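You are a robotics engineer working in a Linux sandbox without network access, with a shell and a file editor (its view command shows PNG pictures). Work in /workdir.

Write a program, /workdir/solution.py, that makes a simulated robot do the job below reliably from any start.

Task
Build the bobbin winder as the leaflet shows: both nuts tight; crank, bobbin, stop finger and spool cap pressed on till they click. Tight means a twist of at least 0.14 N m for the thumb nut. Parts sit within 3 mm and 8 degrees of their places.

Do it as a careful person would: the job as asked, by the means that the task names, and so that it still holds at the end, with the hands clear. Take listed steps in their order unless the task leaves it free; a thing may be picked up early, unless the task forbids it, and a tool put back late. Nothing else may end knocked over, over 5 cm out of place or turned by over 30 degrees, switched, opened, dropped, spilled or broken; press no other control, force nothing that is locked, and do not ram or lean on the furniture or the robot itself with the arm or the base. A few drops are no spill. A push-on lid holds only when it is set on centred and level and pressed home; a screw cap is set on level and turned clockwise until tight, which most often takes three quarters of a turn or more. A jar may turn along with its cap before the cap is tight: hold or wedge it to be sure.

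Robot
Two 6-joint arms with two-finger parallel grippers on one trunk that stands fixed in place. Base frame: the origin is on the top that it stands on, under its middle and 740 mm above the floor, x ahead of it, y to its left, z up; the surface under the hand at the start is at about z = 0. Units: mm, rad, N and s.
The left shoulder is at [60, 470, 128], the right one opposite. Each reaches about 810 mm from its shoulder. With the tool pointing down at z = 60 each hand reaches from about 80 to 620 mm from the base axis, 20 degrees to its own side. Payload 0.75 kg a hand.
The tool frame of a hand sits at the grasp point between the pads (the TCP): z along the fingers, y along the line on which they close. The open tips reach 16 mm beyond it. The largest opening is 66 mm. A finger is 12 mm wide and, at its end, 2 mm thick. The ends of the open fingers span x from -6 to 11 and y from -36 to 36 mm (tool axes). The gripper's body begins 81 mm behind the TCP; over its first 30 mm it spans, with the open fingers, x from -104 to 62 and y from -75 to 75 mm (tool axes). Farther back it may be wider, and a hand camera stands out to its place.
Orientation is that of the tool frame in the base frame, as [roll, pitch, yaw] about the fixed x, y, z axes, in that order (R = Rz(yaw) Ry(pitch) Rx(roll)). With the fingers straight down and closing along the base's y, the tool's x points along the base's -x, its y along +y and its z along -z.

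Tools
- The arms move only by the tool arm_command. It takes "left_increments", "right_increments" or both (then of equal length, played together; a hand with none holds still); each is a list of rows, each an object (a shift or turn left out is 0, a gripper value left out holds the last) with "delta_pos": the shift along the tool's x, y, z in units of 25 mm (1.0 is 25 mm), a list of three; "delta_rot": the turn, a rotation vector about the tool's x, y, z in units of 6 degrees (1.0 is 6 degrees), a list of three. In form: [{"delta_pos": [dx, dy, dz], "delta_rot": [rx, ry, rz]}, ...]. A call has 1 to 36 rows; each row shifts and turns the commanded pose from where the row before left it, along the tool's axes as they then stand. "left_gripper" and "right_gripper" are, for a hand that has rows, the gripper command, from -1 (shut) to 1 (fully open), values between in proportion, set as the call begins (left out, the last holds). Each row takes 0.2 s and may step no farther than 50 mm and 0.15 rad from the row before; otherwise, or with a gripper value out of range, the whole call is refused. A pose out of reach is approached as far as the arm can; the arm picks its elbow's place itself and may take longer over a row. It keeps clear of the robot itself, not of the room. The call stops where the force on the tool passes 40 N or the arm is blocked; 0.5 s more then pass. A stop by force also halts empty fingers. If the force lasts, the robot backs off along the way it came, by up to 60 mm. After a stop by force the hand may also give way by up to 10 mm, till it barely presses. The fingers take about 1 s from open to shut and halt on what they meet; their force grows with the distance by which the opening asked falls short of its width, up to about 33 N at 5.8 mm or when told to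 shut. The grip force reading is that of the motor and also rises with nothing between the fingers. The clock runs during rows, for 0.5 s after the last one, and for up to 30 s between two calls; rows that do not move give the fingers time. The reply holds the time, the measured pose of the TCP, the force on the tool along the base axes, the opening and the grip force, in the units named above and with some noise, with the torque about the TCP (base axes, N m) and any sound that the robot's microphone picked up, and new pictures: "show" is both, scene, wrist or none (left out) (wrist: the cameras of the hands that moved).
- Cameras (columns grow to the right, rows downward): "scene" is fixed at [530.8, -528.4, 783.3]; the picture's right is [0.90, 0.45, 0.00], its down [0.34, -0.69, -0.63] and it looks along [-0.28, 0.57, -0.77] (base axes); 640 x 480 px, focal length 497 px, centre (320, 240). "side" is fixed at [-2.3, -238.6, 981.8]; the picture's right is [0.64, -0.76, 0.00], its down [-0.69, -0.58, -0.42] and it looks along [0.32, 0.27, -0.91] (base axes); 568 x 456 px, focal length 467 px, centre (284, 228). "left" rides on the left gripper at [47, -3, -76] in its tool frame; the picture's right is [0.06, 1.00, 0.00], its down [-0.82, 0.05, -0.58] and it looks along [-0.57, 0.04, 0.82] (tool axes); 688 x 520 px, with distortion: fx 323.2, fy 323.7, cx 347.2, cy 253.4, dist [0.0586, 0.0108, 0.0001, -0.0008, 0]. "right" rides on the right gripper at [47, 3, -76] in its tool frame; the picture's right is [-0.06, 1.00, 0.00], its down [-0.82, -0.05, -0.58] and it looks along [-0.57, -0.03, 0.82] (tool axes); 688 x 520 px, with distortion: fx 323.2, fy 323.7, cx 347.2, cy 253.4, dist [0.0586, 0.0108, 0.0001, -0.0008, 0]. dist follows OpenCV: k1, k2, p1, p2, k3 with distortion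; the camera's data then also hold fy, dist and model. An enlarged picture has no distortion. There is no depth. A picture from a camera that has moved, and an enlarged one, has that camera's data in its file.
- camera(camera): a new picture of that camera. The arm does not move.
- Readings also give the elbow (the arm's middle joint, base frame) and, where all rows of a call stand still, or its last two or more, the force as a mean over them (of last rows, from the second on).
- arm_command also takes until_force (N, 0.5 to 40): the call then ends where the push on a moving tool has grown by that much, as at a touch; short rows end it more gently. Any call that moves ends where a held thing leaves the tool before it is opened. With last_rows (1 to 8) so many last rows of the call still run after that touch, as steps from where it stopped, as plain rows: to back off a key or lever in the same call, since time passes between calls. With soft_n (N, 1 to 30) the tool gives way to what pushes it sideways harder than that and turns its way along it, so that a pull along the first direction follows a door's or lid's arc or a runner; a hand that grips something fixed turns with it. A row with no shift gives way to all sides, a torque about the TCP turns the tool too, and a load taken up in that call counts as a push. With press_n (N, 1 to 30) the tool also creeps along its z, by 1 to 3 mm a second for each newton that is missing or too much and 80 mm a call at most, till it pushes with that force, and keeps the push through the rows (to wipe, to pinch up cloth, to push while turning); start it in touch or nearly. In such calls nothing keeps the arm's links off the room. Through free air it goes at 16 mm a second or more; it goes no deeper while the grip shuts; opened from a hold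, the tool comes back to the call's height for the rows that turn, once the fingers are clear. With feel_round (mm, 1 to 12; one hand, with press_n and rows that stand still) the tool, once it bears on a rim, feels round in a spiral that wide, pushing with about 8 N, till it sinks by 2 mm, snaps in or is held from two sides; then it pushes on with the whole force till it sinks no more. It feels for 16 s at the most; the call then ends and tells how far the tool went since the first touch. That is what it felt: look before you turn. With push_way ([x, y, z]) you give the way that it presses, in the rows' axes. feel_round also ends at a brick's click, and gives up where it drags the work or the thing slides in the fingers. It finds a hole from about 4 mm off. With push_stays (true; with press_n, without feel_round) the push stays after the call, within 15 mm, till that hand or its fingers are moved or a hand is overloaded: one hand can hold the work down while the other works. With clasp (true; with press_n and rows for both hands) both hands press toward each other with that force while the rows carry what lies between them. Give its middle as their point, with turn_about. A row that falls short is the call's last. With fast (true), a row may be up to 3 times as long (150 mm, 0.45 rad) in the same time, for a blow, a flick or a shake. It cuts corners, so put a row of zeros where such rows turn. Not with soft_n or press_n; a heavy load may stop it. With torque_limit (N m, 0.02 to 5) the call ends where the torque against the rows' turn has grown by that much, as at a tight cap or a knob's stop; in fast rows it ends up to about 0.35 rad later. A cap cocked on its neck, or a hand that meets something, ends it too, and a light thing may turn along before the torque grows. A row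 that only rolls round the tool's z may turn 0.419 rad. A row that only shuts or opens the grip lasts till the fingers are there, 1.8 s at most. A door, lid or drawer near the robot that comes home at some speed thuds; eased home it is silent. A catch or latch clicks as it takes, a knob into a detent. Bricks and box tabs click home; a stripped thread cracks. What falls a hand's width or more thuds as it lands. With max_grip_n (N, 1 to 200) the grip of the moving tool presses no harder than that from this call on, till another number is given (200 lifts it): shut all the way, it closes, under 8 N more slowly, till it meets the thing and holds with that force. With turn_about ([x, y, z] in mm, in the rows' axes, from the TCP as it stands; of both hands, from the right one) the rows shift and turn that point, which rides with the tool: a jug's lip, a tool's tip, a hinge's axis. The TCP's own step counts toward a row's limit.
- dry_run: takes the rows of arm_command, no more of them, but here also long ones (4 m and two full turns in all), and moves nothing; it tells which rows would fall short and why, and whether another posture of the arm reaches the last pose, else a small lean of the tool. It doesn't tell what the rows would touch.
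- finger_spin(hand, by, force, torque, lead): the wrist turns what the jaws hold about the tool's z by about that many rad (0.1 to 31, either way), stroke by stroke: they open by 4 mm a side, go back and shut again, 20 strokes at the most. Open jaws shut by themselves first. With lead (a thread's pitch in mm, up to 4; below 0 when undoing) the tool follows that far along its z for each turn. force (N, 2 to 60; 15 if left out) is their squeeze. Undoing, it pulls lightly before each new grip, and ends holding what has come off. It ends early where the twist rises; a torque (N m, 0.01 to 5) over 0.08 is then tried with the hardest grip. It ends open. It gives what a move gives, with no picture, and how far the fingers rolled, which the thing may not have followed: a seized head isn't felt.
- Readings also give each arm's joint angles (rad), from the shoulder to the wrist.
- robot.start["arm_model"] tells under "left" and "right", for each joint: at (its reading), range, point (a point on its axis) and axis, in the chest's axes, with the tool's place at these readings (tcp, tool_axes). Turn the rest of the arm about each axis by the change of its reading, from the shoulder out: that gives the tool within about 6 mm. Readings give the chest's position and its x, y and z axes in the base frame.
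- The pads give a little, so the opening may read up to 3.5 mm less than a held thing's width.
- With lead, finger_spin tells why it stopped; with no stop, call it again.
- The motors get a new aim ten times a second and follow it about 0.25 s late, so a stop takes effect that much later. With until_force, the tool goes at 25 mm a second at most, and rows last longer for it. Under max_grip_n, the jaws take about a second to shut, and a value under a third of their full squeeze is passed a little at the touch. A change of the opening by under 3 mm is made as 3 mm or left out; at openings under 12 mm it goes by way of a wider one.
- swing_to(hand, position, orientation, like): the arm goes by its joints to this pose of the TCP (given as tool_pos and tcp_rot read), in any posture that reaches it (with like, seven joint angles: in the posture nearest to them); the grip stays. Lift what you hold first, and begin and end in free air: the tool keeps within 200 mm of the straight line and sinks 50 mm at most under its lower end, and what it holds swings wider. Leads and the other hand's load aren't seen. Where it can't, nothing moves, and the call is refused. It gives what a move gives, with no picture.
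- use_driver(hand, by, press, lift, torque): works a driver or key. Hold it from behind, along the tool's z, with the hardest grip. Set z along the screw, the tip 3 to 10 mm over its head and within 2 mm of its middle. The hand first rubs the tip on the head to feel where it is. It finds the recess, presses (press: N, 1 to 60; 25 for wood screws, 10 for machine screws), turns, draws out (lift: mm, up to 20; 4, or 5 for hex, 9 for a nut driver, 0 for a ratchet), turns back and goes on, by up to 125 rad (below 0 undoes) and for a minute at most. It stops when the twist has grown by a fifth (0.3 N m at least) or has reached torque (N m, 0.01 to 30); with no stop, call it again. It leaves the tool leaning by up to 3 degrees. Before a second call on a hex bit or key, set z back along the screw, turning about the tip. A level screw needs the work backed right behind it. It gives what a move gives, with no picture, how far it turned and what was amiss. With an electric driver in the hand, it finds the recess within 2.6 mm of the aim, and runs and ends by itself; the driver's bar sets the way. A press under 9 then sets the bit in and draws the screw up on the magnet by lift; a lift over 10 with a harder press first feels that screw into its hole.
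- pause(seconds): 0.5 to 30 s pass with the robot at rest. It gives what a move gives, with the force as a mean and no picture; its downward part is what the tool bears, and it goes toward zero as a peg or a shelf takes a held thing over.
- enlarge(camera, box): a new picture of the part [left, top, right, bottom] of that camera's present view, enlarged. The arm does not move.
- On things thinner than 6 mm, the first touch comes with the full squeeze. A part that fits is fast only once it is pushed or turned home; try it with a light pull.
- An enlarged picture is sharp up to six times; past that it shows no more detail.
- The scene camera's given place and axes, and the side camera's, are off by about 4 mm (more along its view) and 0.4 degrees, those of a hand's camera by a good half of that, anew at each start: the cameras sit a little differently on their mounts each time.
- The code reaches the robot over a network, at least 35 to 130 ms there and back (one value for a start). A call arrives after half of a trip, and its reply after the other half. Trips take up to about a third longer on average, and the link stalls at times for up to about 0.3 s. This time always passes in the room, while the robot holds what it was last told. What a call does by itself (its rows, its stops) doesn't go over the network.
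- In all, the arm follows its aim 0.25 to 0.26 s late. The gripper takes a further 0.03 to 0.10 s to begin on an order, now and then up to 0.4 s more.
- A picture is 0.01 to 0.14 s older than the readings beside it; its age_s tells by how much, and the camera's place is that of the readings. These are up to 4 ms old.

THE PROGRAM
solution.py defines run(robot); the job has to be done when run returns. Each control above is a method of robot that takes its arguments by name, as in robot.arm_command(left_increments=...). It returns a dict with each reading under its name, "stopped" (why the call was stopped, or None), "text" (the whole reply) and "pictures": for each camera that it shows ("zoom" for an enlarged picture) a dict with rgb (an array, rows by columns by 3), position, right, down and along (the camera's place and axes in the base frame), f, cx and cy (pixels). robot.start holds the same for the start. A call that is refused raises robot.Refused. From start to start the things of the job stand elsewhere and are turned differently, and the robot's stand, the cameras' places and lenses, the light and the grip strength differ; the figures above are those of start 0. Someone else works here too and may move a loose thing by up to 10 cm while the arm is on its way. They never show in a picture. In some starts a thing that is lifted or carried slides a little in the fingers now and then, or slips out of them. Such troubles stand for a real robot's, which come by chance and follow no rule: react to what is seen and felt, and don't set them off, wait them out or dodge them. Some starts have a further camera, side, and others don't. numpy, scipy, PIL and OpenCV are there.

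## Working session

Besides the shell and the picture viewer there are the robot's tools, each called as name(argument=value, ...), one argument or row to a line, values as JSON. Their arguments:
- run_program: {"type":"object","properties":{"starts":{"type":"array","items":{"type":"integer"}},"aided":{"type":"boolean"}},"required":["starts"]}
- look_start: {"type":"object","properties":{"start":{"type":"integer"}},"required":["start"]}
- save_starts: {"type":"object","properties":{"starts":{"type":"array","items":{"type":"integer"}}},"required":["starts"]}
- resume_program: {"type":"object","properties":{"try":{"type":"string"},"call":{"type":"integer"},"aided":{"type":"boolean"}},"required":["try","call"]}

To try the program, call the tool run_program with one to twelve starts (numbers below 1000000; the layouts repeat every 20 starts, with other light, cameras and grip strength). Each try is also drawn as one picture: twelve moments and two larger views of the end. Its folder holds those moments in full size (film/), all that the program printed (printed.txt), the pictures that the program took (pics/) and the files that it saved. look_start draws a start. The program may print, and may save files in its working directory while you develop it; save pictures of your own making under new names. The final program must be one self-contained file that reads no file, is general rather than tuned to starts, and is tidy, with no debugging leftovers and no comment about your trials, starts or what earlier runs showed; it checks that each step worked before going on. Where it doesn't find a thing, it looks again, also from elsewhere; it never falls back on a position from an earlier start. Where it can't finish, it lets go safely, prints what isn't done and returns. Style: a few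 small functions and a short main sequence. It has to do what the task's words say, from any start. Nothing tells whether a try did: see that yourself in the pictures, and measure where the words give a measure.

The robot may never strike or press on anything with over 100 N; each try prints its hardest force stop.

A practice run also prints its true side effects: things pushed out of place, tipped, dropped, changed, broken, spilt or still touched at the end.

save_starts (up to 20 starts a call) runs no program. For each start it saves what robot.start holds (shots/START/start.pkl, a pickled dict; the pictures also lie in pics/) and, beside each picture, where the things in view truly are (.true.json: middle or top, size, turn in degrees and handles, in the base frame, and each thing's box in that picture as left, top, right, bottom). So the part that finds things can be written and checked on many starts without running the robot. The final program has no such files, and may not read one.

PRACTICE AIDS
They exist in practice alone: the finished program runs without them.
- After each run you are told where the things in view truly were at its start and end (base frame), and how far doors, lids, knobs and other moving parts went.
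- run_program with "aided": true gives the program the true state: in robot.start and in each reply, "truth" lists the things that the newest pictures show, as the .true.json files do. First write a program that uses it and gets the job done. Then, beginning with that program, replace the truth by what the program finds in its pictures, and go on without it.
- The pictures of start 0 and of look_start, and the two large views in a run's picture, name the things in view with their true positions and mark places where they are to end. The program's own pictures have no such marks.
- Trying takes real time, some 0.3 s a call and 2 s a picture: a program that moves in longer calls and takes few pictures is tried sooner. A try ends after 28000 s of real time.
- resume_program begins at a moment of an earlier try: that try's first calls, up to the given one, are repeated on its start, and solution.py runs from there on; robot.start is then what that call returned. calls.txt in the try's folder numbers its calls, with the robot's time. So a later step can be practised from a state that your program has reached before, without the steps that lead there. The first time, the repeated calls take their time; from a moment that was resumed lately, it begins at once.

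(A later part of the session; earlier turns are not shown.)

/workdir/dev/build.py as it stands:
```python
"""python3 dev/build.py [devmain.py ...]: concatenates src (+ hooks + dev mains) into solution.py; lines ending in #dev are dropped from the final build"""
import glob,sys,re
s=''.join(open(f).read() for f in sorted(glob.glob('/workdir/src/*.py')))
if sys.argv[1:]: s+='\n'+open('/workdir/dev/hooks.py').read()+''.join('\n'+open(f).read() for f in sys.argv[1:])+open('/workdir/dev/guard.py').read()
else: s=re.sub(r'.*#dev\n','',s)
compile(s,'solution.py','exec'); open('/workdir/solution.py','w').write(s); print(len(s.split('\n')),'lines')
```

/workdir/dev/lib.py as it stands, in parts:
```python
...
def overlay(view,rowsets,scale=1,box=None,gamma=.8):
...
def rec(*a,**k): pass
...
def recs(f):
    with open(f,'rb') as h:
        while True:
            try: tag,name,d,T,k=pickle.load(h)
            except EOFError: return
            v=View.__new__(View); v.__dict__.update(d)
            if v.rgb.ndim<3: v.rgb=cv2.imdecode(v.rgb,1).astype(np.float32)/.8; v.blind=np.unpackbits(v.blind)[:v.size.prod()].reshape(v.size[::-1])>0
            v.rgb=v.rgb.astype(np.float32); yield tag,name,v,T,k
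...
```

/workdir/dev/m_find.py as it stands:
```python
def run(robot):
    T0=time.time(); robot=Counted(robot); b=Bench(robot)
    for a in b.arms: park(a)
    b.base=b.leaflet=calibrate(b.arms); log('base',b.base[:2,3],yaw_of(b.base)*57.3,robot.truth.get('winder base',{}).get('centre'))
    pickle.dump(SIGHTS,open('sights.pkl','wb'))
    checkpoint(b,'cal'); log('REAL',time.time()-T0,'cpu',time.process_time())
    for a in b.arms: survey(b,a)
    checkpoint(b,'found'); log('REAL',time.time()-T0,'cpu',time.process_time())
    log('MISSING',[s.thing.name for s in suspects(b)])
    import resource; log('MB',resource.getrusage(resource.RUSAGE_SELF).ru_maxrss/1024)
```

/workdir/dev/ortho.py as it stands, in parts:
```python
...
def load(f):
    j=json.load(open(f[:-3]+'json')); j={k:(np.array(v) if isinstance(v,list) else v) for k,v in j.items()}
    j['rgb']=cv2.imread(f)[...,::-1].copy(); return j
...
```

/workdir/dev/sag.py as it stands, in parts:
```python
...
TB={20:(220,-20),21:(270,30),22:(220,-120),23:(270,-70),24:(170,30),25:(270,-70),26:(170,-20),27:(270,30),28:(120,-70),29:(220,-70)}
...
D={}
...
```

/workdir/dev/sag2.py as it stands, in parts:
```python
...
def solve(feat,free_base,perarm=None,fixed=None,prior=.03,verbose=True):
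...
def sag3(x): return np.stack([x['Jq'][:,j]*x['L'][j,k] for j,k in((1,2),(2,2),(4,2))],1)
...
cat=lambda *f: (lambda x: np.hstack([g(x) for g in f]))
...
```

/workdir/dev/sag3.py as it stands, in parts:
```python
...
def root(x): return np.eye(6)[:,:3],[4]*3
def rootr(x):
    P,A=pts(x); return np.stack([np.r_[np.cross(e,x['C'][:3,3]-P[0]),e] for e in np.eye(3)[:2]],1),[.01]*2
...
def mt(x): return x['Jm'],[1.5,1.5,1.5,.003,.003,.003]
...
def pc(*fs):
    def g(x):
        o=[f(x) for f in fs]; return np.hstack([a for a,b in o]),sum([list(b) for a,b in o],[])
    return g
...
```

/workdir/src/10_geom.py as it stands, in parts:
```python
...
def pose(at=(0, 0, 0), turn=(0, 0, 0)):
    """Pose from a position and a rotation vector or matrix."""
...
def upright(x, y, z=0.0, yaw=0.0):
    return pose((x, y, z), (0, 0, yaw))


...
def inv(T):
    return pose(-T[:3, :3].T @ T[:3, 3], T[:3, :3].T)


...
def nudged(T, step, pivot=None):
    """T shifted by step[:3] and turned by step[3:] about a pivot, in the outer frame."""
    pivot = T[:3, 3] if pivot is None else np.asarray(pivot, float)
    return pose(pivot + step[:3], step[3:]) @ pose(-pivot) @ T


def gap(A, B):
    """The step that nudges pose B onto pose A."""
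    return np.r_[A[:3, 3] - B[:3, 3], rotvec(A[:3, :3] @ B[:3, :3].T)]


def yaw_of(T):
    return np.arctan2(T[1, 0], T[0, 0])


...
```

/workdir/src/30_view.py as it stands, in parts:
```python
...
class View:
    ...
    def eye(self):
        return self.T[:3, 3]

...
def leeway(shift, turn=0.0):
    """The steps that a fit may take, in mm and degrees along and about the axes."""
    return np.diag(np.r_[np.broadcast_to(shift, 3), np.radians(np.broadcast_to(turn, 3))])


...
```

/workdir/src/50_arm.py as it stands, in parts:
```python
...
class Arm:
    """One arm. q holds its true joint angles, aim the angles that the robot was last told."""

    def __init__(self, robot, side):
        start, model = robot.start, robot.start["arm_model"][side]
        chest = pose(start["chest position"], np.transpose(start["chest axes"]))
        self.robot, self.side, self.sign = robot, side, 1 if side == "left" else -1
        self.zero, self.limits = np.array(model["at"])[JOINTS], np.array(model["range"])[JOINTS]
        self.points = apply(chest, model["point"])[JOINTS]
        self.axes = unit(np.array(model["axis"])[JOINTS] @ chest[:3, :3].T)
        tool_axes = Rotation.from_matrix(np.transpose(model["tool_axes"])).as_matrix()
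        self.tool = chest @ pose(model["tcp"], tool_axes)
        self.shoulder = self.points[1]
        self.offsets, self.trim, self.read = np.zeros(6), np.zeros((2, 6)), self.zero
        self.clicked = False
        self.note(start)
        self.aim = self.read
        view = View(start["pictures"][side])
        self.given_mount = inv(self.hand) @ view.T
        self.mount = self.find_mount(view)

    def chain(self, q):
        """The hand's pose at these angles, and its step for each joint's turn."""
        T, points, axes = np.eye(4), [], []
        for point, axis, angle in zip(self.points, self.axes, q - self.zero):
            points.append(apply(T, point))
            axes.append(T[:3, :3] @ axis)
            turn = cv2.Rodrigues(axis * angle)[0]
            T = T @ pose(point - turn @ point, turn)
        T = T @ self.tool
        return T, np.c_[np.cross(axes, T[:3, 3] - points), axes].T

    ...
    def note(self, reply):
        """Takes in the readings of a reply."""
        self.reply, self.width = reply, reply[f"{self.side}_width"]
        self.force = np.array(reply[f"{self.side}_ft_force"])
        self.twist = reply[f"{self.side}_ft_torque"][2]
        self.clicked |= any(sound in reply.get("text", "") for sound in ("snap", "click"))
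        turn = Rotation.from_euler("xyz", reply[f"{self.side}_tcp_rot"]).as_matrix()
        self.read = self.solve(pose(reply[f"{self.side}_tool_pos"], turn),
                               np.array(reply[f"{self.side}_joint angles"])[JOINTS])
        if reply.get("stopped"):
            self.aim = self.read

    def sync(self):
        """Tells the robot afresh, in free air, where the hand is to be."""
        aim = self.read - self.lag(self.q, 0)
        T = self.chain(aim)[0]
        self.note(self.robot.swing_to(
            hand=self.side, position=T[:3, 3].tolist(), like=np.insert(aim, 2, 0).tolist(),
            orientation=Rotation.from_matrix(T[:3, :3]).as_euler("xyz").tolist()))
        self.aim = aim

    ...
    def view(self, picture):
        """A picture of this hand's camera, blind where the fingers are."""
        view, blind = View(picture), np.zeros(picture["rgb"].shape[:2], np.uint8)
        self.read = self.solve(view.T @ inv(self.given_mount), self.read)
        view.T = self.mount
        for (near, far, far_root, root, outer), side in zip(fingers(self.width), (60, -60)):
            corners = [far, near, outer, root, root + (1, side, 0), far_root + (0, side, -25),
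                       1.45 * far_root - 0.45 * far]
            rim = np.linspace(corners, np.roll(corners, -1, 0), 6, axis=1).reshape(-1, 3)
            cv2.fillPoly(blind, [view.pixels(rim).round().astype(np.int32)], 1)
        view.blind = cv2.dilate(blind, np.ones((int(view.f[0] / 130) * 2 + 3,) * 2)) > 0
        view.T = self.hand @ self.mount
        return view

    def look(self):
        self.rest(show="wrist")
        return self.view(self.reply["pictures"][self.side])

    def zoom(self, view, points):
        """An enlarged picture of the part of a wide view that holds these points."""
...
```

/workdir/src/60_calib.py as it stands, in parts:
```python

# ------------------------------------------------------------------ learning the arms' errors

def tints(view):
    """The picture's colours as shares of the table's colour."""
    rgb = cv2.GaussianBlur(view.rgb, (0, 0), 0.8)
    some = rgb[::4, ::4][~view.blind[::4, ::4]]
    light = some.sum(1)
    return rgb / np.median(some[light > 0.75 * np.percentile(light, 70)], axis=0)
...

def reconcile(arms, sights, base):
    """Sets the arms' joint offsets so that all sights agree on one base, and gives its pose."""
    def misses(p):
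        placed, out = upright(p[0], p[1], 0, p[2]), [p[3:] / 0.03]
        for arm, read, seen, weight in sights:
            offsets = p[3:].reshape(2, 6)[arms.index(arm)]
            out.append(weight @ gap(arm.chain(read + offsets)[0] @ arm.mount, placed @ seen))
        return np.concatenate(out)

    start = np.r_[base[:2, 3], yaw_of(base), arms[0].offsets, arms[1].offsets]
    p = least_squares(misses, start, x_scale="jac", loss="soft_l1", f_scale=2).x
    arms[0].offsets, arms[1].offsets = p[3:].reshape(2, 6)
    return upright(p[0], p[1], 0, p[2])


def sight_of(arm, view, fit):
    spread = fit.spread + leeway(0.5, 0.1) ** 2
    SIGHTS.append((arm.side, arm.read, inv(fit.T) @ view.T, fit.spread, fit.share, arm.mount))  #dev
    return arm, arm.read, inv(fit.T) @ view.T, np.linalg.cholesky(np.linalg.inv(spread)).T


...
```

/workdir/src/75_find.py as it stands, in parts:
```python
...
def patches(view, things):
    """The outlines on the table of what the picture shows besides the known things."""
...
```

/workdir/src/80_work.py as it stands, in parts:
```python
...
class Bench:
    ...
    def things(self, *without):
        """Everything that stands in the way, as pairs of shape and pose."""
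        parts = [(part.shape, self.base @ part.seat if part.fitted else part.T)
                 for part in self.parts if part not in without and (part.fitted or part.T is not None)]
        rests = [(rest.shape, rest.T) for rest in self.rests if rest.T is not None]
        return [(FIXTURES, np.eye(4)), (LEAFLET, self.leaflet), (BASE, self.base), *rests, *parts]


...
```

```bash
cd /workdir && cat > dev/sag4.py <<'E'
exec(open('dev/sag3.py').read().split("for name,f in(('root'")[0])
def sc(f,sg): return lambda x:(f(x)[0],sg)
R=sc(root,[5,3,1])
for name,f,pr in(('root531',R,.03),('root+rootr',pc(R,rootr),.03),('root+rootr.003',pc(R,sc(rootr,[.003]*2)),.03),('root+mt',pc(R,mt),.03),('root+mt.7',pc(R,sc(mt,[.7]*3+[.002]*3)),.03),('+prior',pc(R,sc(mt,[.7]*3+[.002]*3)),[.02,.008,.01,.05,.025,.03]),('+rootr',pc(R,sc(mt,[.7]*3+[.002]*3),sc(rootr,[.003]*2)),[.02,.008,.01,.05,.025,.03]),('+psag',pc(R,sc(mt,[.7]*3+[.002]*3),sc(psag,[.01]*3)),[.02,.008,.01,.05,.025,.03]),('+links',pc(R,sc(mt,[.7]*3+[.002]*3),sc(links,[1]*2)),[.02,.008,.01,.05,.025,.03])):
    print(name); p,k=solve(none,False,f,prior=pr); 
    if name=='+prior':
        for s in TB:
            for sd in('right','left'): print('   ',s,sd,p[k[s,sd]]*1e3,p[k[s,sd,'p']]*([1]*6+[1e3]*3))
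        solve(cat(sag3,zb,scale),False,f,prior=pr);solve(cat(scale),False,f,prior=pr);solve(sag,False,f,prior=pr)
E
python3 dev/sag4.py
```

```text
root531
  chi2/n 0.661 logev -791.4 base rms [0.03 0.03 0.05]
root+rootr
  chi2/n 0.521 logev -774.3 base rms [0.03 0.03 0.03]
root+rootr.003
  chi2/n 0.591 logev -779.3 base rms [0.03 0.03 0.04]
root+mt
  chi2/n 0.395 logev -789.6 base rms [0.03 0.03 0.04]
root+mt.7
  chi2/n 0.415 logev -763.1 base rms [0.03 0.03 0.04]
+prior
  chi2/n 0.417 logev -713.2 base rms [0.03 0.03 0.04]
    20 right [ 17.31   9.09  -6.41 -51.61 -19.08 -22.08] [-5.23  1.6   0.    0.24 -0.03 -0.01 -1.31 -1.89 -1.58]
    20 left [  9.77   2.42   2.83 -43.37   7.42  -1.8 ] [-0.03 -3.37  0.07 -0.16  0.08 -0.06  1.2  -0.18 -0.04]
    21 right [  1.42   4.48   4.13 -23.95  -3.93  13.12] [-2.13  2.42  0.37 -0.14 -0.2  -0.46  0.45 -2.46 -1.6 ]
    21 left [ 13.14  -0.84   5.3  -48.91   8.21   8.42] [ 2.6  -1.95  0.03 -0.36 -0.2  -0.53  1.32 -1.13 -0.67]
    22 right [ 26.38   5.3   -8.96 -65.99 -67.63  -2.84] [-13.62   0.9    0.02   0.38  -0.17  -0.2    2.47  -1.51  -1.26]
    22 left [-25.43  -0.38   3.15  48.83   2.59   6.57] [-3.1   2.25  0.51  0.26 -0.37 -0.58  1.13 -0.27 -0.33]
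    23 right [ -6.19   1.35  -3.8   16.78  -0.76 -48.54] [-1.68 -0.17  0.12 -0.06 -0.47 -0.17  2.3  -1.09 -1.01]
    23 left [ 17.9    9.83  -3.94 -63.28 -32.34 -31.13] [-5.53 -3.52 -0.05 -0.62 -0.42 -0.13  1.77 -1.95 -0.93]
    24 right [  4.45  -0.92  -7.5   -6.33 -22.65  73.11] [-4.67 -0.62 -0.21  0.61  0.05 -0.35  0.89  1.02  0.85]
    24 left [ -7.01   3.76  -0.45 -11.82 -17.47  20.23] [-9.06 -2.58  0.57  0.38 -0.78 -0.62 -1.44  1.7   0.92]
    25 right [-18.37  -3.23   0.39  56.61   2.71 -25.58] [-0.53 -1.93  0.19  0.2  -0.28  0.15 -0.85 -0.45 -0.56]
    25 left [-11.3   -2.47   1.57  17.63  33.32 -16.32] [ 4.17  0.34  0.22  0.03  0.12 -0.1   0.33 -0.04  0.04]
    26 right [ -2.35  -6.42  -0.54  22.71 -14.69   5.53] [-1.53 -1.77 -0.26  0.1  -0.37 -0.54  0.21 -1.23 -0.88]
    26 left [ -0.48  -2.72  -0.16 -16.6    6.9   24.41] [-1.44 -1.49 -0.08 -0.18 -0.45 -0.81  2.17  0.64  0.4 ]
    27 right [ -3.01  -0.58  -7.25  31.88 -33.9  -59.07] [-4.74 -2.59  0.22  0.29 -0.41 -0.52  2.17 -0.06 -0.5 ]
    27 left [ 26.91   7.21  -3.84 -87.96 -20.39   9.01] [-4.52 -3.46 -0.13 -0.52 -0.48 -0.25  1.76 -0.24  0.02]
    28 right [ 15.43   3.36  -9.77 -37.61 -22.59   4.  ] [-6.19  0.61 -0.32  0.47  0.    0.01 -1.92 -1.19 -1.04]
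    28 left [ 28.5    6.69  -3.6  -76.54 -31.31 -36.1 ] [-4.31 -3.98  0.06  0.06 -0.14 -0.1   3.14 -1.36 -0.79]
    29 right [ -2.35   0.08  -2.34   7.02  25.87 -27.79] [ 3.81 -1.13 -0.19  0.19 -0.1  -0.19  1.31 -0.41 -0.52]
    29 left [-23.02  -9.46  -2.34  90.27  -0.17 -19.09] [ 1.71  4.24  0.22 -0.22 -0.17 -0.64  0.85 -0.77 -0.34]
  chi2/n 0.407 logev -748.2 base rms [0.03 0.03 0.04]
   c [ 1.53 -7.52  7.01 -0.47  2.79] +- [ 2.35  7.1  16.65  0.48  1.02]
  chi2/n 0.409 logev -717.5 base rms [0.03 0.03 0.04]
   c [2.58] +- [0.81]
  chi2/n 0.403 logev -743.2 base rms [0.03 0.03 0.04]
   c [ 5.97 -0.53 -5.7  33.09 26.02] +- [ 7.49  6.57  7.87 12.56 15.29]
+rootr
  chi2/n 0.364 logev -705.1 base rms [0.03 0.03 0.03]
+psag
  chi2/n 0.411 logev -719.2 base rms [0.03 0.03 0.04]
+links
  chi2/n 0.409 logev -721.1 base rms [0.03 0.03 0.04]
```

```bash
cd /workdir && python3 - <<'E'
import re
def sub(f,a,b):
    s=open(f).read(); assert s.count(a)==1,(f,a,s.count(a)); open(f,'w').write(s.replace(a,b))
f='src/50_arm.py'
sub(f,'''"""One arm. q holds its true joint angles, aim the angles that the robot was last told."""''','''"""One arm. q holds its true joint angles, aim the angles that the robot was last told, and
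    root the step from where the robot reckons the arm to stand to where it does."""''')
sub(f,"self.clicked = False\n        self.note(start)","self.root, self.clicked = np.eye(4), False\n        self.note(start)")
sub(f,"T, points, axes = np.eye(4), [], []","T, points, axes = self.root, [], []")
sub(f,'''self.solve(pose(reply[f"{self.side}_tool_pos"], turn),''','''self.solve(self.root @ pose(reply[f"{self.side}_tool_pos"], turn),''')
sub(f,"T = self.chain(aim)[0]\n        self.note(self.robot.swing_to(","T = inv(self.root) @ self.chain(aim)[0]\n        self.note(self.robot.swing_to(")
sub(f,"self.solve(view.T @ inv(self.given_mount), self.read)","self.solve(self.root @ view.T @ inv(self.given_mount), self.read)")
f='src/60_calib.py'
s=open(f).read(); a=s.index('def reconcile'); b=s.index('def sight_of')
s=s[:a]+'''def reconcile(arms, sights, base):
    """Sets the arms' errors so that all sights agree on one base, and gives its pose."""
    def placed(p):
        for arm, errors in zip(arms, p[3:].reshape(2, -1) * LIKELY_ERRORS):
            arm.offsets = errors[:6]
            arm.root = nudged(np.eye(4), np.r_[errors[6:], 0], arm.shoulder)
        return upright(p[0], p[1], 0, p[2])

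    def misses(p):
        T = placed(p)
        return np.concatenate([p[3:]] + [weight @ gap(arm.chain(read + arm.offsets)[0] @ arm.mount, T @ seen)
                                         for arm, read, seen, weight in sights])

    start = np.r_[base[:2, 3], yaw_of(base), np.zeros(2 * len(LIKELY_ERRORS))]
    return placed(least_squares(misses, start, x_scale="jac", loss="soft_l1", f_scale=2).x)


'''+s[b:]
s=s.replace('''learning the arms' errors

''','''learning the arms' errors

# Of the six joints' readings, and of the place and tilt of the arm's foot.
LIKELY_ERRORS = np.array([0.025, 0.012, 0.015, 0.06, 0.035, 0.04, 5, 3, 0.7, 0.003, 0.003])


''')
open(f,'w').write(s)
E
cat > dev/m_collect.py <<'E'
def search(bench, arm):
    wide = arm.look()
    rec('survey', arm.side, wide, bench.base)
    for patch in patches(wide, bench.things())[:10]:
        view = arm.zoom(wide, np.vstack([np.c_[patch + (x, y), 0 * patch[:, 0]] for x in (-12, 12) for y in (-12, 12)]))
        rec('patch', arm.side, view, None, patch=patch)
E
python3 dev/build.py dev/m_find.py dev/m_collect.py; cat > /tmp/t.py <<'E'
exec(open('dev/sag.py').read().split("if __name__")[0])
for s in (22,24):
    arms,S=D[s]; A=[arms['right'],arms['left']]
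    for a in A: a.root=np.eye(4)
    sights=[(arms[x[0]],x[1],x[2],np.linalg.cholesky(np.linalg.inv(x[3]+leeway(.5,.1)**2)).T) for x in S]
    t=time.time(); B=reconcile(A,sights,upright(*TB[s])); print(time.time()-t,B[:2,3],yaw_of(B)*57.3,[(a.offsets*1e3,a.root[:3,3]) for a in A])
E
python3 /tmp/t.py; df -h /workdir | tail -1; du -sh runs
```

```text
1512 lines
1.2205181121826172 [ 230.   -120.38] 0.3885034564178476 [(array([ 31.97,   4.91, -10.94, -66.14, -66.31,  -3.72]), array([-2.54, -1.03, -0.93])), (array([-33.27,  -3.38,   7.05,  51.05,   0.61,   4.57]), array([ 2.55,  0.79, -0.17]))]
1.2927498817443848 [176.32  30.46] -0.1776441982666966 [(array([  2.06,  -2.33,  -6.84,  -6.99, -23.11,  72.67]), array([-0.37,  0.59, -0.06])), (array([ -0.54,   3.22,  -2.17,  -8.88, -15.15,  25.06]), array([ 0.64, -0.24, -1.04]))]
/dev/vda        252G  3.3G   78G   5% /
1.8G	runs
```

run_program(
  starts=[30,31,32,33,34,35,36,37,38,39],
)

```text
start 30: the program ran to its end; ended at 144 s after 130 calls; force stops 0; side effects: none; picture: runs/030_start30/film.png
truly, at the start (base frame, mm): drive wheel middle [138.0, -222.0, 24.0], turned 34.0 degrees; idler hub middle [253.0, 251.0, 7.0], turned 134.0 degrees; rubber tyre middle [352.0, 408.0, 5.0], turned 61.0 degrees; spindle middle [332.0, 333.0, 23.0], turned -73.0 degrees; bridge plate middle [393.0, 38.0, 16.0], turned -120.0 degrees; spool pin middle [423.0, 236.0, 49.0], turned -80.0 degrees; felt pad middle [406.0, 339.0, 20.0], turned -80.0 degrees; thread spool middle [103.0, 247.0, 26.0], turned -2.0 degrees; thread guide middle [414.0, 288.0, 32.0], turned -80.0 degrees; thumb nut middle [273.0, -317.0, 7.0], turned -127.0 degrees; thumb nut middle [293.0, -208.0, 7.0], turned 41.0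 degrees; crank middle [363.0, -311.0, 8.0], turned 177.0 degrees; bobbin middle [184.0, 231.0, 6.0], turned 57.0 degrees; stop finger middle [143.0, -123.0, 6.0], turned 105.0 degrees; spool cap middle [387.0, -85.0, 6.0], turned 35.0 degrees; bridge rest middle [393.0, 39.0, 6.0], turned -120.0 degrees
truly, at the end (base frame, mm): drive wheel middle [138.0, -222.0, 24.0], turned 34.0 degrees; idler hub middle [253.0, 251.0, 7.0], turned 134.0 degrees; rubber tyre middle [352.0, 408.0, 5.0], turned 61.0 degrees; spindle middle [332.0, 333.0, 23.0], turned -73.0 degrees; bridge plate middle [393.0, 38.0, 16.0], turned -120.0 degrees; spool pin middle [423.0, 236.0, 49.0], turned -80.0 degrees; felt pad middle [406.0, 339.0, 20.0], turned -80.0 degrees; thread spool middle [103.0, 247.0, 26.0], turned -2.0 degrees; thread guide middle [414.0, 288.0, 32.0], turned -80.0 degrees; thumb nut middle [273.0, -317.0, 7.0], turned -127.0 degrees; thumb nut middle [293.0, -208.0, 7.0], turned 41.0 degrees; crank middle [363.0, -311.0, 8.0], turned 177.0 degrees; bobbin middle [184.0, 231.0, 6.0], turned 57.0 degrees; stop finger middle [143.0, -123.0, 6.0], turned 105.0 degrees; spool cap middle [387.0, -85.0, 6.0], turned 35.0 degrees; pin rest middle [414.0, 288.0, 13.0], turned -80.0 degrees

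start 31: the program ran to its end; ended at 155 s after 134 calls; force stops 0; side effects: none; picture: runs/030_start31/film.png
truly, at the start (base frame, mm): drive wheel middle [90.0, -244.0, 24.0], turned -91.0 degrees; idler hub middle [290.0, 375.0, 7.0], turned -45.0 degrees; rubber tyre middle [121.0, 211.0, 5.0], turned -144.0 degrees; spindle middle [200.0, 403.0, 23.0], turned -134.0 degrees; bridge plate middle [324.0, 68.0, 16.0], turned -101.0 degrees; spool pin middle [411.0, 136.0, 49.0], turned -92.0 degrees; felt pad middle [415.0, 240.0, 20.0], turned -92.0 degrees; thread spool middle [290.0, 254.0, 26.0], turned 37.0 degrees; thread guide middle [413.0, 188.0, 32.0], turned -92.0 degrees; thumb nut middle [267.0, -144.0, 7.0], turned -52.0 degrees; thumb nut middle [312.0, -329.0, 7.0], turned 73.0 degrees; crank middle [403.0, -162.0, 8.0], turned -131.0 degrees; bobbin middle [124.0, 340.0, 6.0], turned 27.0 degrees; stop finger middle [256.0, -200.0, 6.0], turned -84.0 degrees; spool cap middle [170.0, -156.0, 6.0], turned 10.0 degrees; winder base middle [220.0, 30.0, 29.0], turned -90.0 degrees
truly, at the end (base frame, mm): drive wheel middle [90.0, -244.0, 24.0], turned -91.0 degrees; idler hub middle [290.0, 375.0, 7.0], turned -45.0 degrees; rubber tyre middle [121.0, 211.0, 5.0], turned -144.0 degrees; spindle middle [200.0, 403.0, 23.0], turned -134.0 degrees; bridge plate middle [324.0, 68.0, 16.0], turned -101.0 degrees; spool pin middle [411.0, 136.0, 49.0], turned -92.0 degrees; felt pad middle [415.0, 240.0, 20.0], turned -92.0 degrees; thread spool middle [290.0, 254.0, 26.0], turned 37.0 degrees; thread guide middle [413.0, 188.0, 32.0], turned -92.0 degrees; thumb nut middle [267.0, -144.0, 7.0], turned -52.0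 degrees; thumb nut middle [312.0, -329.0, 7.0], turned 73.0 degrees; crank middle [403.0, -162.0, 8.0], turned -131.0 degrees; bobbin middle [124.0, 340.0, 6.0], turned 27.0 degrees; stop finger middle [256.0, -200.0, 6.0], turned -84.0 degrees; spool cap middle [170.0, -156.0, 6.0], turned 10.0 degrees; pin rest middle [413.0, 188.0, 13.0], turned -92.0 degrees

start 32: the program ran to its end; ended at 135 s after 132 calls; force stops 0; side effects: none; picture: runs/030_start32/film.png
truly, at the start (base frame, mm): drive wheel middle [41.0, -242.0, 24.0], turned -60.0 degrees; idler hub middle [439.0, 54.0, 7.0], turned -14.0 degrees; rubber tyre middle [412.0, 265.0, 5.0], turned -7.0 degrees; spindle middle [247.0, 230.0, 23.0], turned 58.0 degrees; bridge plate middle [414.0, -123.0, 16.0], turned -101.0 degrees; spool pin middle [363.0, 80.0, 49.0], turned -91.0 degrees; felt pad middle [365.0, 184.0, 20.0], turned -91.0 degrees; thread spool middle [170.0, 89.0, 26.0], turned -176.0 degrees; thread guide middle [364.0, 132.0, 32.0], turned -91.0 degrees; thumb nut middle [356.0, -19.0, 7.0], turned 172.0 degrees; thumb nut middle [215.0, -484.0, 7.0], turned 103.0 degrees; crank middle [248.0, -251.0, 8.0], turned -4.0 degrees; bobbin middle [217.0, 99.0, 6.0], turned 3.0 degrees; stop finger middle [331.0, -246.0, 6.0], turned -77.0 degrees; spool cap middle [269.0, -386.0, 6.0], turned 112.0 degrees; winder base middle [270.0, -70.0, 29.0], turned -90.0 degrees
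truly, at the end (base frame, mm): drive wheel middle [41.0, -242.0, 24.0], turned -60.0 degrees; idler hub middle [439.0, 54.0, 7.0], turned -14.0 degrees; rubber tyre middle [412.0, 265.0, 5.0], turned -7.0 degrees; spindle middle [247.0, 230.0, 23.0], turned 58.0 degrees; bridge plate middle [414.0, -123.0, 16.0], turned -101.0 degrees; spool pin middle [363.0, 80.0, 49.0], turned -91.0 degrees; felt pad middle [365.0, 184.0, 20.0], turned -91.0 degrees; thread spool middle [170.0, 89.0, 26.0], turned -176.0 degrees; thread guide middle [364.0, 132.0, 32.0], turned -91.0 degrees; thumb nut middle [356.0, -19.0, 7.0], turned 172.0 degrees; thumb nut middle [215.0, -484.0, 7.0], turned 103.0 degrees; crank middle [248.0, -251.0, 8.0], turned -4.0 degrees; bobbin middle [217.0, 99.0, 6.0], turned 3.0 degrees; stop finger middle [331.0, -246.0, 6.0], turned -77.0 degrees; spool cap middle [269.0, -386.0, 6.0], turned 112.0 degrees; pin rest middle [364.0, 132.0, 13.0], turned -91.0 degrees

start 33: the program ran to its end; ended at 148 s after 130 calls; force stops 0; side effects: none; picture: runs/030_start33/film.png
truly, at the start (base frame, mm): drive wheel middle [83.0, -249.0, 24.0], turned 139.0 degrees; idler hub middle [445.0, -35.0, 7.0], turned -82.0 degrees; rubber tyre middle [239.0, 315.0, 5.0], turned 20.0 degrees; spindle middle [242.0, 137.0, 23.0], turned -131.0 degrees; bridge plate middle [335.0, 23.0, 16.0], turned -112.0 degrees; spool pin middle [357.0, 173.0, 49.0], turned -88.0 degrees; felt pad middle [354.0, 277.0, 20.0], turned -88.0 degrees; thread spool middle [420.0, 306.0, 26.0], turned -165.0 degrees; thread guide middle [355.0, 225.0, 32.0], turned -88.0 degrees; thumb nut middle [317.0, -201.0, 7.0], turned -108.0 degrees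; thumb nut middle [355.0, -289.0, 7.0], turned -175.0 degrees; crank middle [475.0, -297.0, 8.0], turned 18.0 degrees; bobbin middle [277.0, 230.0, 6.0], turned 36.0 degrees; stop finger middle [166.0, -205.0, 6.0], turned 98.0 degrees; spool cap middle [376.0, -113.0, 6.0], turned -83.0 degrees; bridge rest middle [335.0, 24.0, 6.0], turned -112.0 degrees
truly, at the end (base frame, mm): drive wheel middle [83.0, -249.0, 24.0], turned 139.0 degrees; idler hub middle [445.0, -35.0, 7.0], turned -82.0 degrees; rubber tyre middle [239.0, 315.0, 5.0], turned 20.0 degrees; spindle middle [242.0, 137.0, 23.0], turned -131.0 degrees; bridge plate middle [335.0, 23.0, 16.0], turned -112.0 degrees; spool pin middle [357.0, 173.0, 49.0], turned -88.0 degrees; felt pad middle [354.0, 277.0, 20.0], turned -88.0 degrees; thread spool middle [420.0, 306.0, 26.0], turned -165.0 degrees; thread guide middle [355.0, 225.0, 32.0], turned -88.0 degrees; thumb nut middle [317.0, -201.0, 7.0], turned -108.0 degrees; thumb nut middle [355.0, -289.0, 7.0], turned -175.0 degrees; crank middle [475.0, -297.0, 8.0], turned 18.0 degrees; bobbin middle [277.0, 230.0, 6.0], turned 36.0 degrees; stop finger middle [166.0, -205.0, 6.0], turned 98.0 degrees; spool cap middle [376.0, -113.0, 6.0], turned -83.0 degrees; pin rest middle [355.0, 225.0, 13.0], turned -88.0 degrees

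start 34: the program ran to its end; ended at 149 s after 148 calls; force stops 0; side effects: none; picture: runs/030_start34/film.png
truly, at the start (base frame, mm): drive wheel middle [266.0, -149.0, 24.0], turned 174.0 degrees; idler hub middle [193.0, 212.0, 7.0], turned 165.0 degrees; rubber tyre middle [39.0, 161.0, 5.0], turned 73.0 degrees; spindle middle [368.0, -37.0, 23.0], turned 39.0 degrees; bridge plate middle [286.0, 32.0, 16.0], turned -97.0 degrees; spool pin middle [306.0, 171.0, 49.0], turned -97.0 degrees; felt pad middle [319.0, 274.0, 20.0], turned -97.0 degrees; thread spool middle [164.0, 349.0, 26.0], turned -69.0 degrees; thread guide middle [312.0, 223.0, 32.0], turned -97.0 degrees; thumb nut middle [364.0, -231.0, 7.0], turned -52.0 degrees; thumb nut middle [268.0, -224.0, 7.0], turned 38.0 degrees; crank middle [-28.0, -252.0, 8.0], turned 136.0 degrees; bobbin middle [352.0, 96.0, 6.0], turned -38.0 degrees; stop finger middle [94.0, -4.0, 6.0], turned 4.0 degrees; spool cap middle [120.0, -294.0, 6.0], turned 34.0 degrees; leaflet middle [508.0, 49.0, 133.0], turned -91.0 degrees
truly, at the end (base frame, mm): drive wheel middle [266.0, -149.0, 24.0], turned 174.0 degrees; idler hub middle [193.0, 212.0, 7.0], turned 165.0 degrees; rubber tyre middle [39.0, 161.0, 5.0], turned 73.0 degrees; spindle middle [368.0, -37.0, 23.0], turned 39.0 degrees; bridge plate middle [286.0, 32.0, 16.0], turned -97.0 degrees; spool pin middle [306.0, 171.0, 49.0], turned -97.0 degrees; felt pad middle [319.0, 274.0, 20.0], turned -97.0 degrees; thread spool middle [164.0, 349.0, 26.0], turned -69.0 degrees; thread guide middle [312.0, 223.0, 32.0], turned -97.0 degrees; thumb nut middle [364.0, -231.0, 7.0], turned -52.0 degrees; thumb nut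 middle [268.0, -224.0, 7.0], turned 38.0 degrees; crank middle [-28.0, -252.0, 8.0], turned 136.0 degrees; bobbin middle [352.0, 96.0, 6.0], turned -38.0 degrees; stop finger middle [94.0, -4.0, 6.0], turned 4.0 degrees; spool cap middle [120.0, -294.0, 6.0], turned 34.0 degrees; pin rest middle [312.0, 223.0, 13.0], turned -97.0 degrees

start 35: the program ran to its end; ended at 146 s after 132 calls; force stops 0; side effects: none; picture: runs/030_start35/film.png
truly, at the start (base frame, mm): drive wheel middle [216.0, -232.0, 24.0], turned -31.0 degrees; idler hub middle [508.0, 213.0, 7.0], turned 180.0 degrees; rubber tyre middle [425.0, 348.0, 5.0], turned -21.0 degrees; spindle middle [216.0, 182.0, 23.0], turned 152.0 degrees; bridge plate middle [323.0, -40.0, 16.0], turned -87.0 degrees; spool pin middle [423.0, 159.0, 49.0], turned -88.0 degrees; felt pad middle [420.0, 263.0, 20.0], turned -88.0 degrees; thread spool middle [-3.0, 105.0, 26.0], turned -172.0 degrees; thread guide middle [422.0, 211.0, 32.0], turned -88.0 degrees; thumb nut middle [128.0, -115.0, 7.0], turned 58.0 degrees; thumb nut middle [89.0, -314.0, 7.0], turned -37.0 degrees; crank middle [293.0, -342.0, 8.0], turned -68.0 degrees; bobbin middle [336.0, 93.0, 6.0], turned 126.0 degrees; stop finger middle [140.0, -221.0, 6.0], turned 35.0 degrees; spool cap middle [395.0, -227.0, 6.0], turned 157.0 degrees; pin rest middle [422.0, 211.0, 13.0], turned -88.0 degrees
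truly, at the end (base frame, mm): drive wheel middle [216.0, -232.0, 24.0], turned -31.0 degrees; idler hub middle [508.0, 213.0, 7.0], turned 180.0 degrees; rubber tyre middle [425.0, 348.0, 5.0], turned -21.0 degrees; spindle middle [216.0, 182.0, 23.0], turned 152.0 degrees; bridge plate middle [323.0, -40.0, 16.0], turned -87.0 degrees; spool pin middle [423.0, 159.0, 49.0], turned -88.0 degrees; felt pad middle [420.0, 263.0, 20.0], turned -88.0 degrees; thread spool middle [-3.0, 105.0, 26.0], turned -172.0 degrees; thread guide middle [422.0, 211.0, 32.0], turned -88.0 degrees; thumb nut middle [128.0, -115.0, 7.0], turned 58.0 degrees; thumb nut middle [89.0, -314.0, 7.0], turned -37.0 degrees; crank middle [293.0, -342.0, 8.0], turned -68.0 degrees; bobbin middle [336.0, 93.0, 6.0], turned 126.0 degrees; spool cap middle [395.0, -227.0, 6.0], turned 157.0 degrees; pin rest middle [422.0, 211.0, 13.0], turned -88.0 degrees; bridge rest middle [323.0, -39.0, 6.0], turned -87.0 degrees

start 36: the program ran to its end; ended at 137 s after 128 calls; force stops 0; side effects: none; picture: runs/030_start36/film.png
truly, at the start (base frame, mm): drive wheel middle [287.0, -237.0, 24.0], turned 40.0 degrees; idler hub middle [54.0, 111.0, 7.0], turned -66.0 degrees; rubber tyre middle [196.0, 537.0, 5.0], turned 62.0 degrees; spindle middle [407.0, 308.0, 23.0], turned 87.0 degrees; bridge plate middle [343.0, 43.0, 16.0], turned -116.0 degrees; spool pin middle [306.0, 260.0, 49.0], turned -105.0 degrees; felt pad middle [334.0, 360.0, 20.0], turned -105.0 degrees; thread spool middle [210.0, 246.0, 26.0], turned -77.0 degrees; thread guide middle [320.0, 310.0, 32.0], turned -105.0 degrees; thumb nut middle [440.0, -180.0, 7.0], turned -65.0 degrees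; thumb nut middle [213.0, -212.0, 7.0], turned 54.0 degrees; crank middle [440.0, -13.0, 8.0], turned 53.0 degrees; bobbin middle [429.0, 205.0, 6.0], turned -137.0 degrees; stop finger middle [183.0, -141.0, 6.0], turned 38.0 degrees; spool cap middle [394.0, -110.0, 6.0], turned -108.0 degrees; bridge rest middle [343.0, 44.0, 6.0], turned -116.0 degrees
truly, at the end (base frame, mm): drive wheel middle [287.0, -237.0, 24.0], turned 40.0 degrees; idler hub middle [54.0, 111.0, 7.0], turned -66.0 degrees; rubber tyre middle [196.0, 537.0, 5.0], turned 62.0 degrees; spindle middle [407.0, 308.0, 23.0], turned 87.0 degrees; bridge plate middle [343.0, 43.0, 16.0], turned -116.0 degrees; spool pin middle [306.0, 260.0, 49.0], turned -105.0 degrees; felt pad middle [334.0, 360.0, 20.0], turned -105.0 degrees; thread spool middle [210.0, 246.0, 26.0], turned -77.0 degrees; thread guide middle [320.0, 310.0, 32.0], turned -105.0 degrees; thumb nut middle [440.0, -180.0, 7.0], turned -65.0 degrees; thumb nut middle [213.0, -212.0, 7.0], turned 54.0 degrees; crank middle [440.0, -13.0, 8.0], turned 53.0 degrees; bobbin middle [429.0, 205.0, 6.0], turned -137.0 degrees; stop finger middle [183.0, -141.0, 6.0], turned 38.0 degrees; spool cap middle [394.0, -110.0, 6.0], turned -108.0 degrees; pin rest middle [320.0, 310.0, 13.0], turned -105.0 degrees

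start 37: the program ran to its end; ended at 136 s after 128 calls; force stops 0; side effects: none; picture: runs/030_start37/film.png
truly, at the start (base frame, mm): drive wheel middle [250.0, -286.0, 24.0], turned 59.0 degrees; idler hub middle [433.0, 114.0, 7.0], turned 17.0 degrees; rubber tyre middle [209.0, 312.0, 5.0], turned -79.0 degrees; spindle middle [81.0, 259.0, 23.0], turned 59.0 degrees; bridge plate middle [324.0, 66.0, 16.0], turned -80.0 degrees; spool pin middle [338.0, 198.0, 49.0], turned -91.0 degrees; felt pad middle [340.0, 302.0, 20.0], turned -91.0 degrees; thread spool middle [165.0, 249.0, 26.0], turned -14.0 degrees; thread guide middle [339.0, 250.0, 32.0], turned -91.0 degrees; thumb nut middle [284.0, -217.0, 7.0], turned -43.0 degrees; thumb nut middle [328.0, -141.0, 7.0], turned -67.0 degrees; crank middle [410.0, -10.0, 8.0], turned 132.0 degrees; bobbin middle [426.0, 271.0, 6.0], turned 7.0 degrees; stop finger middle [77.0, 11.0, 6.0], turned -61.0 degrees; spool cap middle [434.0, -134.0, 6.0], turned -43.0 degrees; pin rest middle [339.0, 250.0, 13.0], turned -91.0 degrees
truly, at the end (base frame, mm): drive wheel middle [250.0, -286.0, 24.0], turned 59.0 degrees; idler hub middle [433.0, 114.0, 7.0], turned 17.0 degrees; rubber tyre middle [209.0, 312.0, 5.0], turned -79.0 degrees; spindle middle [81.0, 259.0, 23.0], turned 59.0 degrees; bridge plate middle [324.0, 66.0, 16.0], turned -80.0 degrees; spool pin middle [338.0, 198.0, 49.0], turned -91.0 degrees; felt pad middle [340.0, 302.0, 20.0], turned -91.0 degrees; thread spool middle [165.0, 249.0, 26.0], turned -14.0 degrees; thread guide middle [339.0, 250.0, 32.0], turned -91.0 degrees; thumb nut middle [284.0, -217.0, 7.0], turned -43.0 degrees; thumb nut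 middle [328.0, -141.0, 7.0], turned -67.0 degrees; crank middle [410.0, -10.0, 8.0], turned 132.0 degrees; bobbin middle [426.0, 271.0, 6.0], turned 7.0 degrees; stop finger middle [77.0, 11.0, 6.0], turned -61.0 degrees; spool cap middle [434.0, -134.0, 6.0], turned -43.0 degrees; pin rest middle [339.0, 250.0, 13.0], turned -91.0 degrees

start 38: the program ran to its end; ended at 149 s after 134 calls; force stops 0; side effects: none; picture: runs/030_start38/film.png
truly, at the start (base frame, mm): drive wheel middle [312.0, -199.0, 24.0], turned 116.0 degrees; idler hub middle [87.0, 213.0, 7.0], turned 146.0 degrees; rubber tyre middle [220.0, 285.0, 5.0], turned 114.0 degrees; spindle middle [457.0, 310.0, 23.0], turned -71.0 degrees; bridge plate middle [318.0, -29.0, 16.0], turned -93.0 degrees; spool pin middle [337.0, 102.0, 49.0], turned -99.0 degrees; felt pad middle [353.0, 204.0, 20.0], turned -99.0 degrees; thread spool middle [223.0, 410.0, 26.0], turned 107.0 degrees; thread guide middle [345.0, 153.0, 32.0], turned -99.0 degrees; thumb nut middle [216.0, -354.0, 7.0], turned -35.0 degrees; thumb nut middle [398.0, -192.0, 7.0], turned -36.0 degrees; crank middle [155.0, -222.0, 8.0], turned 125.0 degrees; bobbin middle [508.0, 280.0, 6.0], turned 28.0 degrees; stop finger middle [403.0, -19.0, 6.0], turned 121.0 degrees; spool cap middle [446.0, -291.0, 6.0], turned 110.0 degrees; bridge rest middle [318.0, -28.0, 6.0], turned -93.0 degrees
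truly, at the end (base frame, mm): drive wheel middle [312.0, -199.0, 24.0], turned 116.0 degrees; idler hub middle [87.0, 213.0, 7.0], turned 146.0 degrees; rubber tyre middle [220.0, 285.0, 5.0], turned 114.0 degrees; spindle middle [457.0, 310.0, 23.0], turned -71.0 degrees; bridge plate middle [318.0, -29.0, 16.0], turned -93.0 degrees; spool pin middle [337.0, 102.0, 49.0], turned -99.0 degrees; felt pad middle [353.0, 204.0, 20.0], turned -99.0 degrees; thread spool middle [223.0, 410.0, 26.0], turned 107.0 degrees; thread guide middle [345.0, 153.0, 32.0], turned -99.0 degrees; thumb nut middle [216.0, -354.0, 7.0], turned -35.0 degrees; thumb nut middle [398.0, -192.0, 7.0], turned -36.0 degrees; crank middle [155.0, -222.0, 8.0], turned 125.0 degrees; bobbin middle [508.0, 280.0, 6.0], turned 28.0 degrees; stop finger middle [403.0, -19.0, 6.0], turned 121.0 degrees; spool cap middle [446.0, -291.0, 6.0], turned 110.0 degrees; pin rest middle [345.0, 153.0, 13.0], turned -99.0 degrees

start 39: the program ran to its end; ended at 144 s after 128 calls; force stops 0; side effects: none; picture: runs/030_start39/film.png
truly, at the start (base frame, mm): drive wheel middle [78.0, -255.0, 24.0], turned 153.0 degrees; idler hub middle [443.0, 161.0, 7.0], turned 19.0 degrees; rubber tyre middle [83.0, 211.0, 5.0], turned 174.0 degrees; spindle middle [384.0, 211.0, 23.0], turned -7.0 degrees; bridge plate middle [396.0, 1.0, 16.0], turned -101.0 degrees; spool pin middle [312.0, 248.0, 49.0], turned -70.0 degrees; felt pad middle [276.0, 346.0, 20.0], turned -70.0 degrees; thread spool middle [499.0, 312.0, 26.0], turned -140.0 degrees; thread guide middle [294.0, 297.0, 32.0], turned -70.0 degrees; thumb nut middle [487.0, -14.0, 7.0], turned -80.0 degrees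; thumb nut middle [186.0, -102.0, 7.0], turned -166.0 degrees; crank middle [267.0, -262.0, 8.0], turned 21.0 degrees; bobbin middle [379.0, 439.0, 6.0], turned -30.0 degrees; stop finger middle [246.0, -145.0, 6.0], turned -30.0 degrees; spool cap middle [292.0, -374.0, 6.0], turned 16.0 degrees; winder base middle [270.0, 30.0, 29.0], turned -90.0 degrees
truly, at the end (base frame, mm): drive wheel middle [78.0, -255.0, 24.0], turned 153.0 degrees; idler hub middle [443.0, 161.0, 7.0], turned 19.0 degrees; rubber tyre middle [83.0, 211.0, 5.0], turned 174.0 degrees; spindle middle [384.0, 211.0, 23.0], turned -7.0 degrees; bridge plate middle [396.0, 1.0, 16.0], turned -101.0 degrees; spool pin middle [312.0, 248.0, 49.0], turned -70.0 degrees; felt pad middle [276.0, 346.0, 20.0], turned -70.0 degrees; thread spool middle [499.0, 312.0, 26.0], turned -140.0 degrees; thread guide middle [294.0, 297.0, 32.0], turned -70.0 degrees; thumb nut middle [487.0, -14.0, 7.0], turned -80.0 degrees; thumb nut middle [186.0, -102.0, 7.0], turned -166.0 degrees; crank middle [267.0, -262.0, 8.0], turned 21.0 degrees; bobbin middle [379.0, 439.0, 6.0], turned -30.0 degrees; stop finger middle [246.0, -145.0, 6.0], turned -30.0 degrees; spool cap middle [292.0, -374.0, 6.0], turned 16.0 degrees; pin rest middle [294.0, 297.0, 13.0], turned -70.0 degrees
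```

```bash
cd /workdir && cat >> dev/lib.py <<'E'
def load_cp(path):
    class U(pickle.Unpickler):
        def find_class(s,m,n): return globals()[n] if m=='devmod' else super().find_class(m,n)
    return U(open(path,'rb')).load()[0]
def sheet(tiles,cols,w=172,out='/tmp/m.png',labels=None):
    h=w*520//688; tiles=[cv2.resize(t,(w,h),interpolation=cv2.INTER_AREA) for t in tiles]
    for t,l in zip(tiles,labels or []): cv2.putText(t,str(l),(2,11),0,.38,(255,0,255),1)
    while len(tiles)%cols: tiles.append(tiles[0]*0)
    cv2.imwrite(out,np.vstack([np.hstack(tiles[i:i+cols]) for i in range(0,len(tiles),cols)]))
E
cat > /tmp/t.py <<'E'
exec(open('dev/lib.py').read())
tiles=[];labels=[]
for tag,name,v,T,k in recs('runs/030_start34/rec.pkl'):
    if tag=='patch':
        p=k['patch']; tiles.append(overlay(v,[np.c_[p,0*p[:,0]]])); labels.append(str(p.mean(0).round()[:2]))
print(len(tiles)); sheet(tiles,9,160,labels=labels)
E
python3 /tmp/t.py; cat runs/030_start34/log.txt
```

```text
80
base [167.32  30.15] -0.2789347976843035 None
CHECKPOINT cal 40 clock 90.2
REAL 102.29153609275818 cpu 17.653907475
CHECKPOINT found 148 clock 149.1
REAL 210.16771531105042 cpu 24.297101101
MISSING ['bridge rest', 'pin rest', 'spool cap', 'thread spool', 'stop finger', 'crank', 'crank', 'crank', 'bobbin', 'thumb nut', 'spindle', 'rubber tyre', 'idler hub', 'drive wheel']
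MB 145.95703125
```

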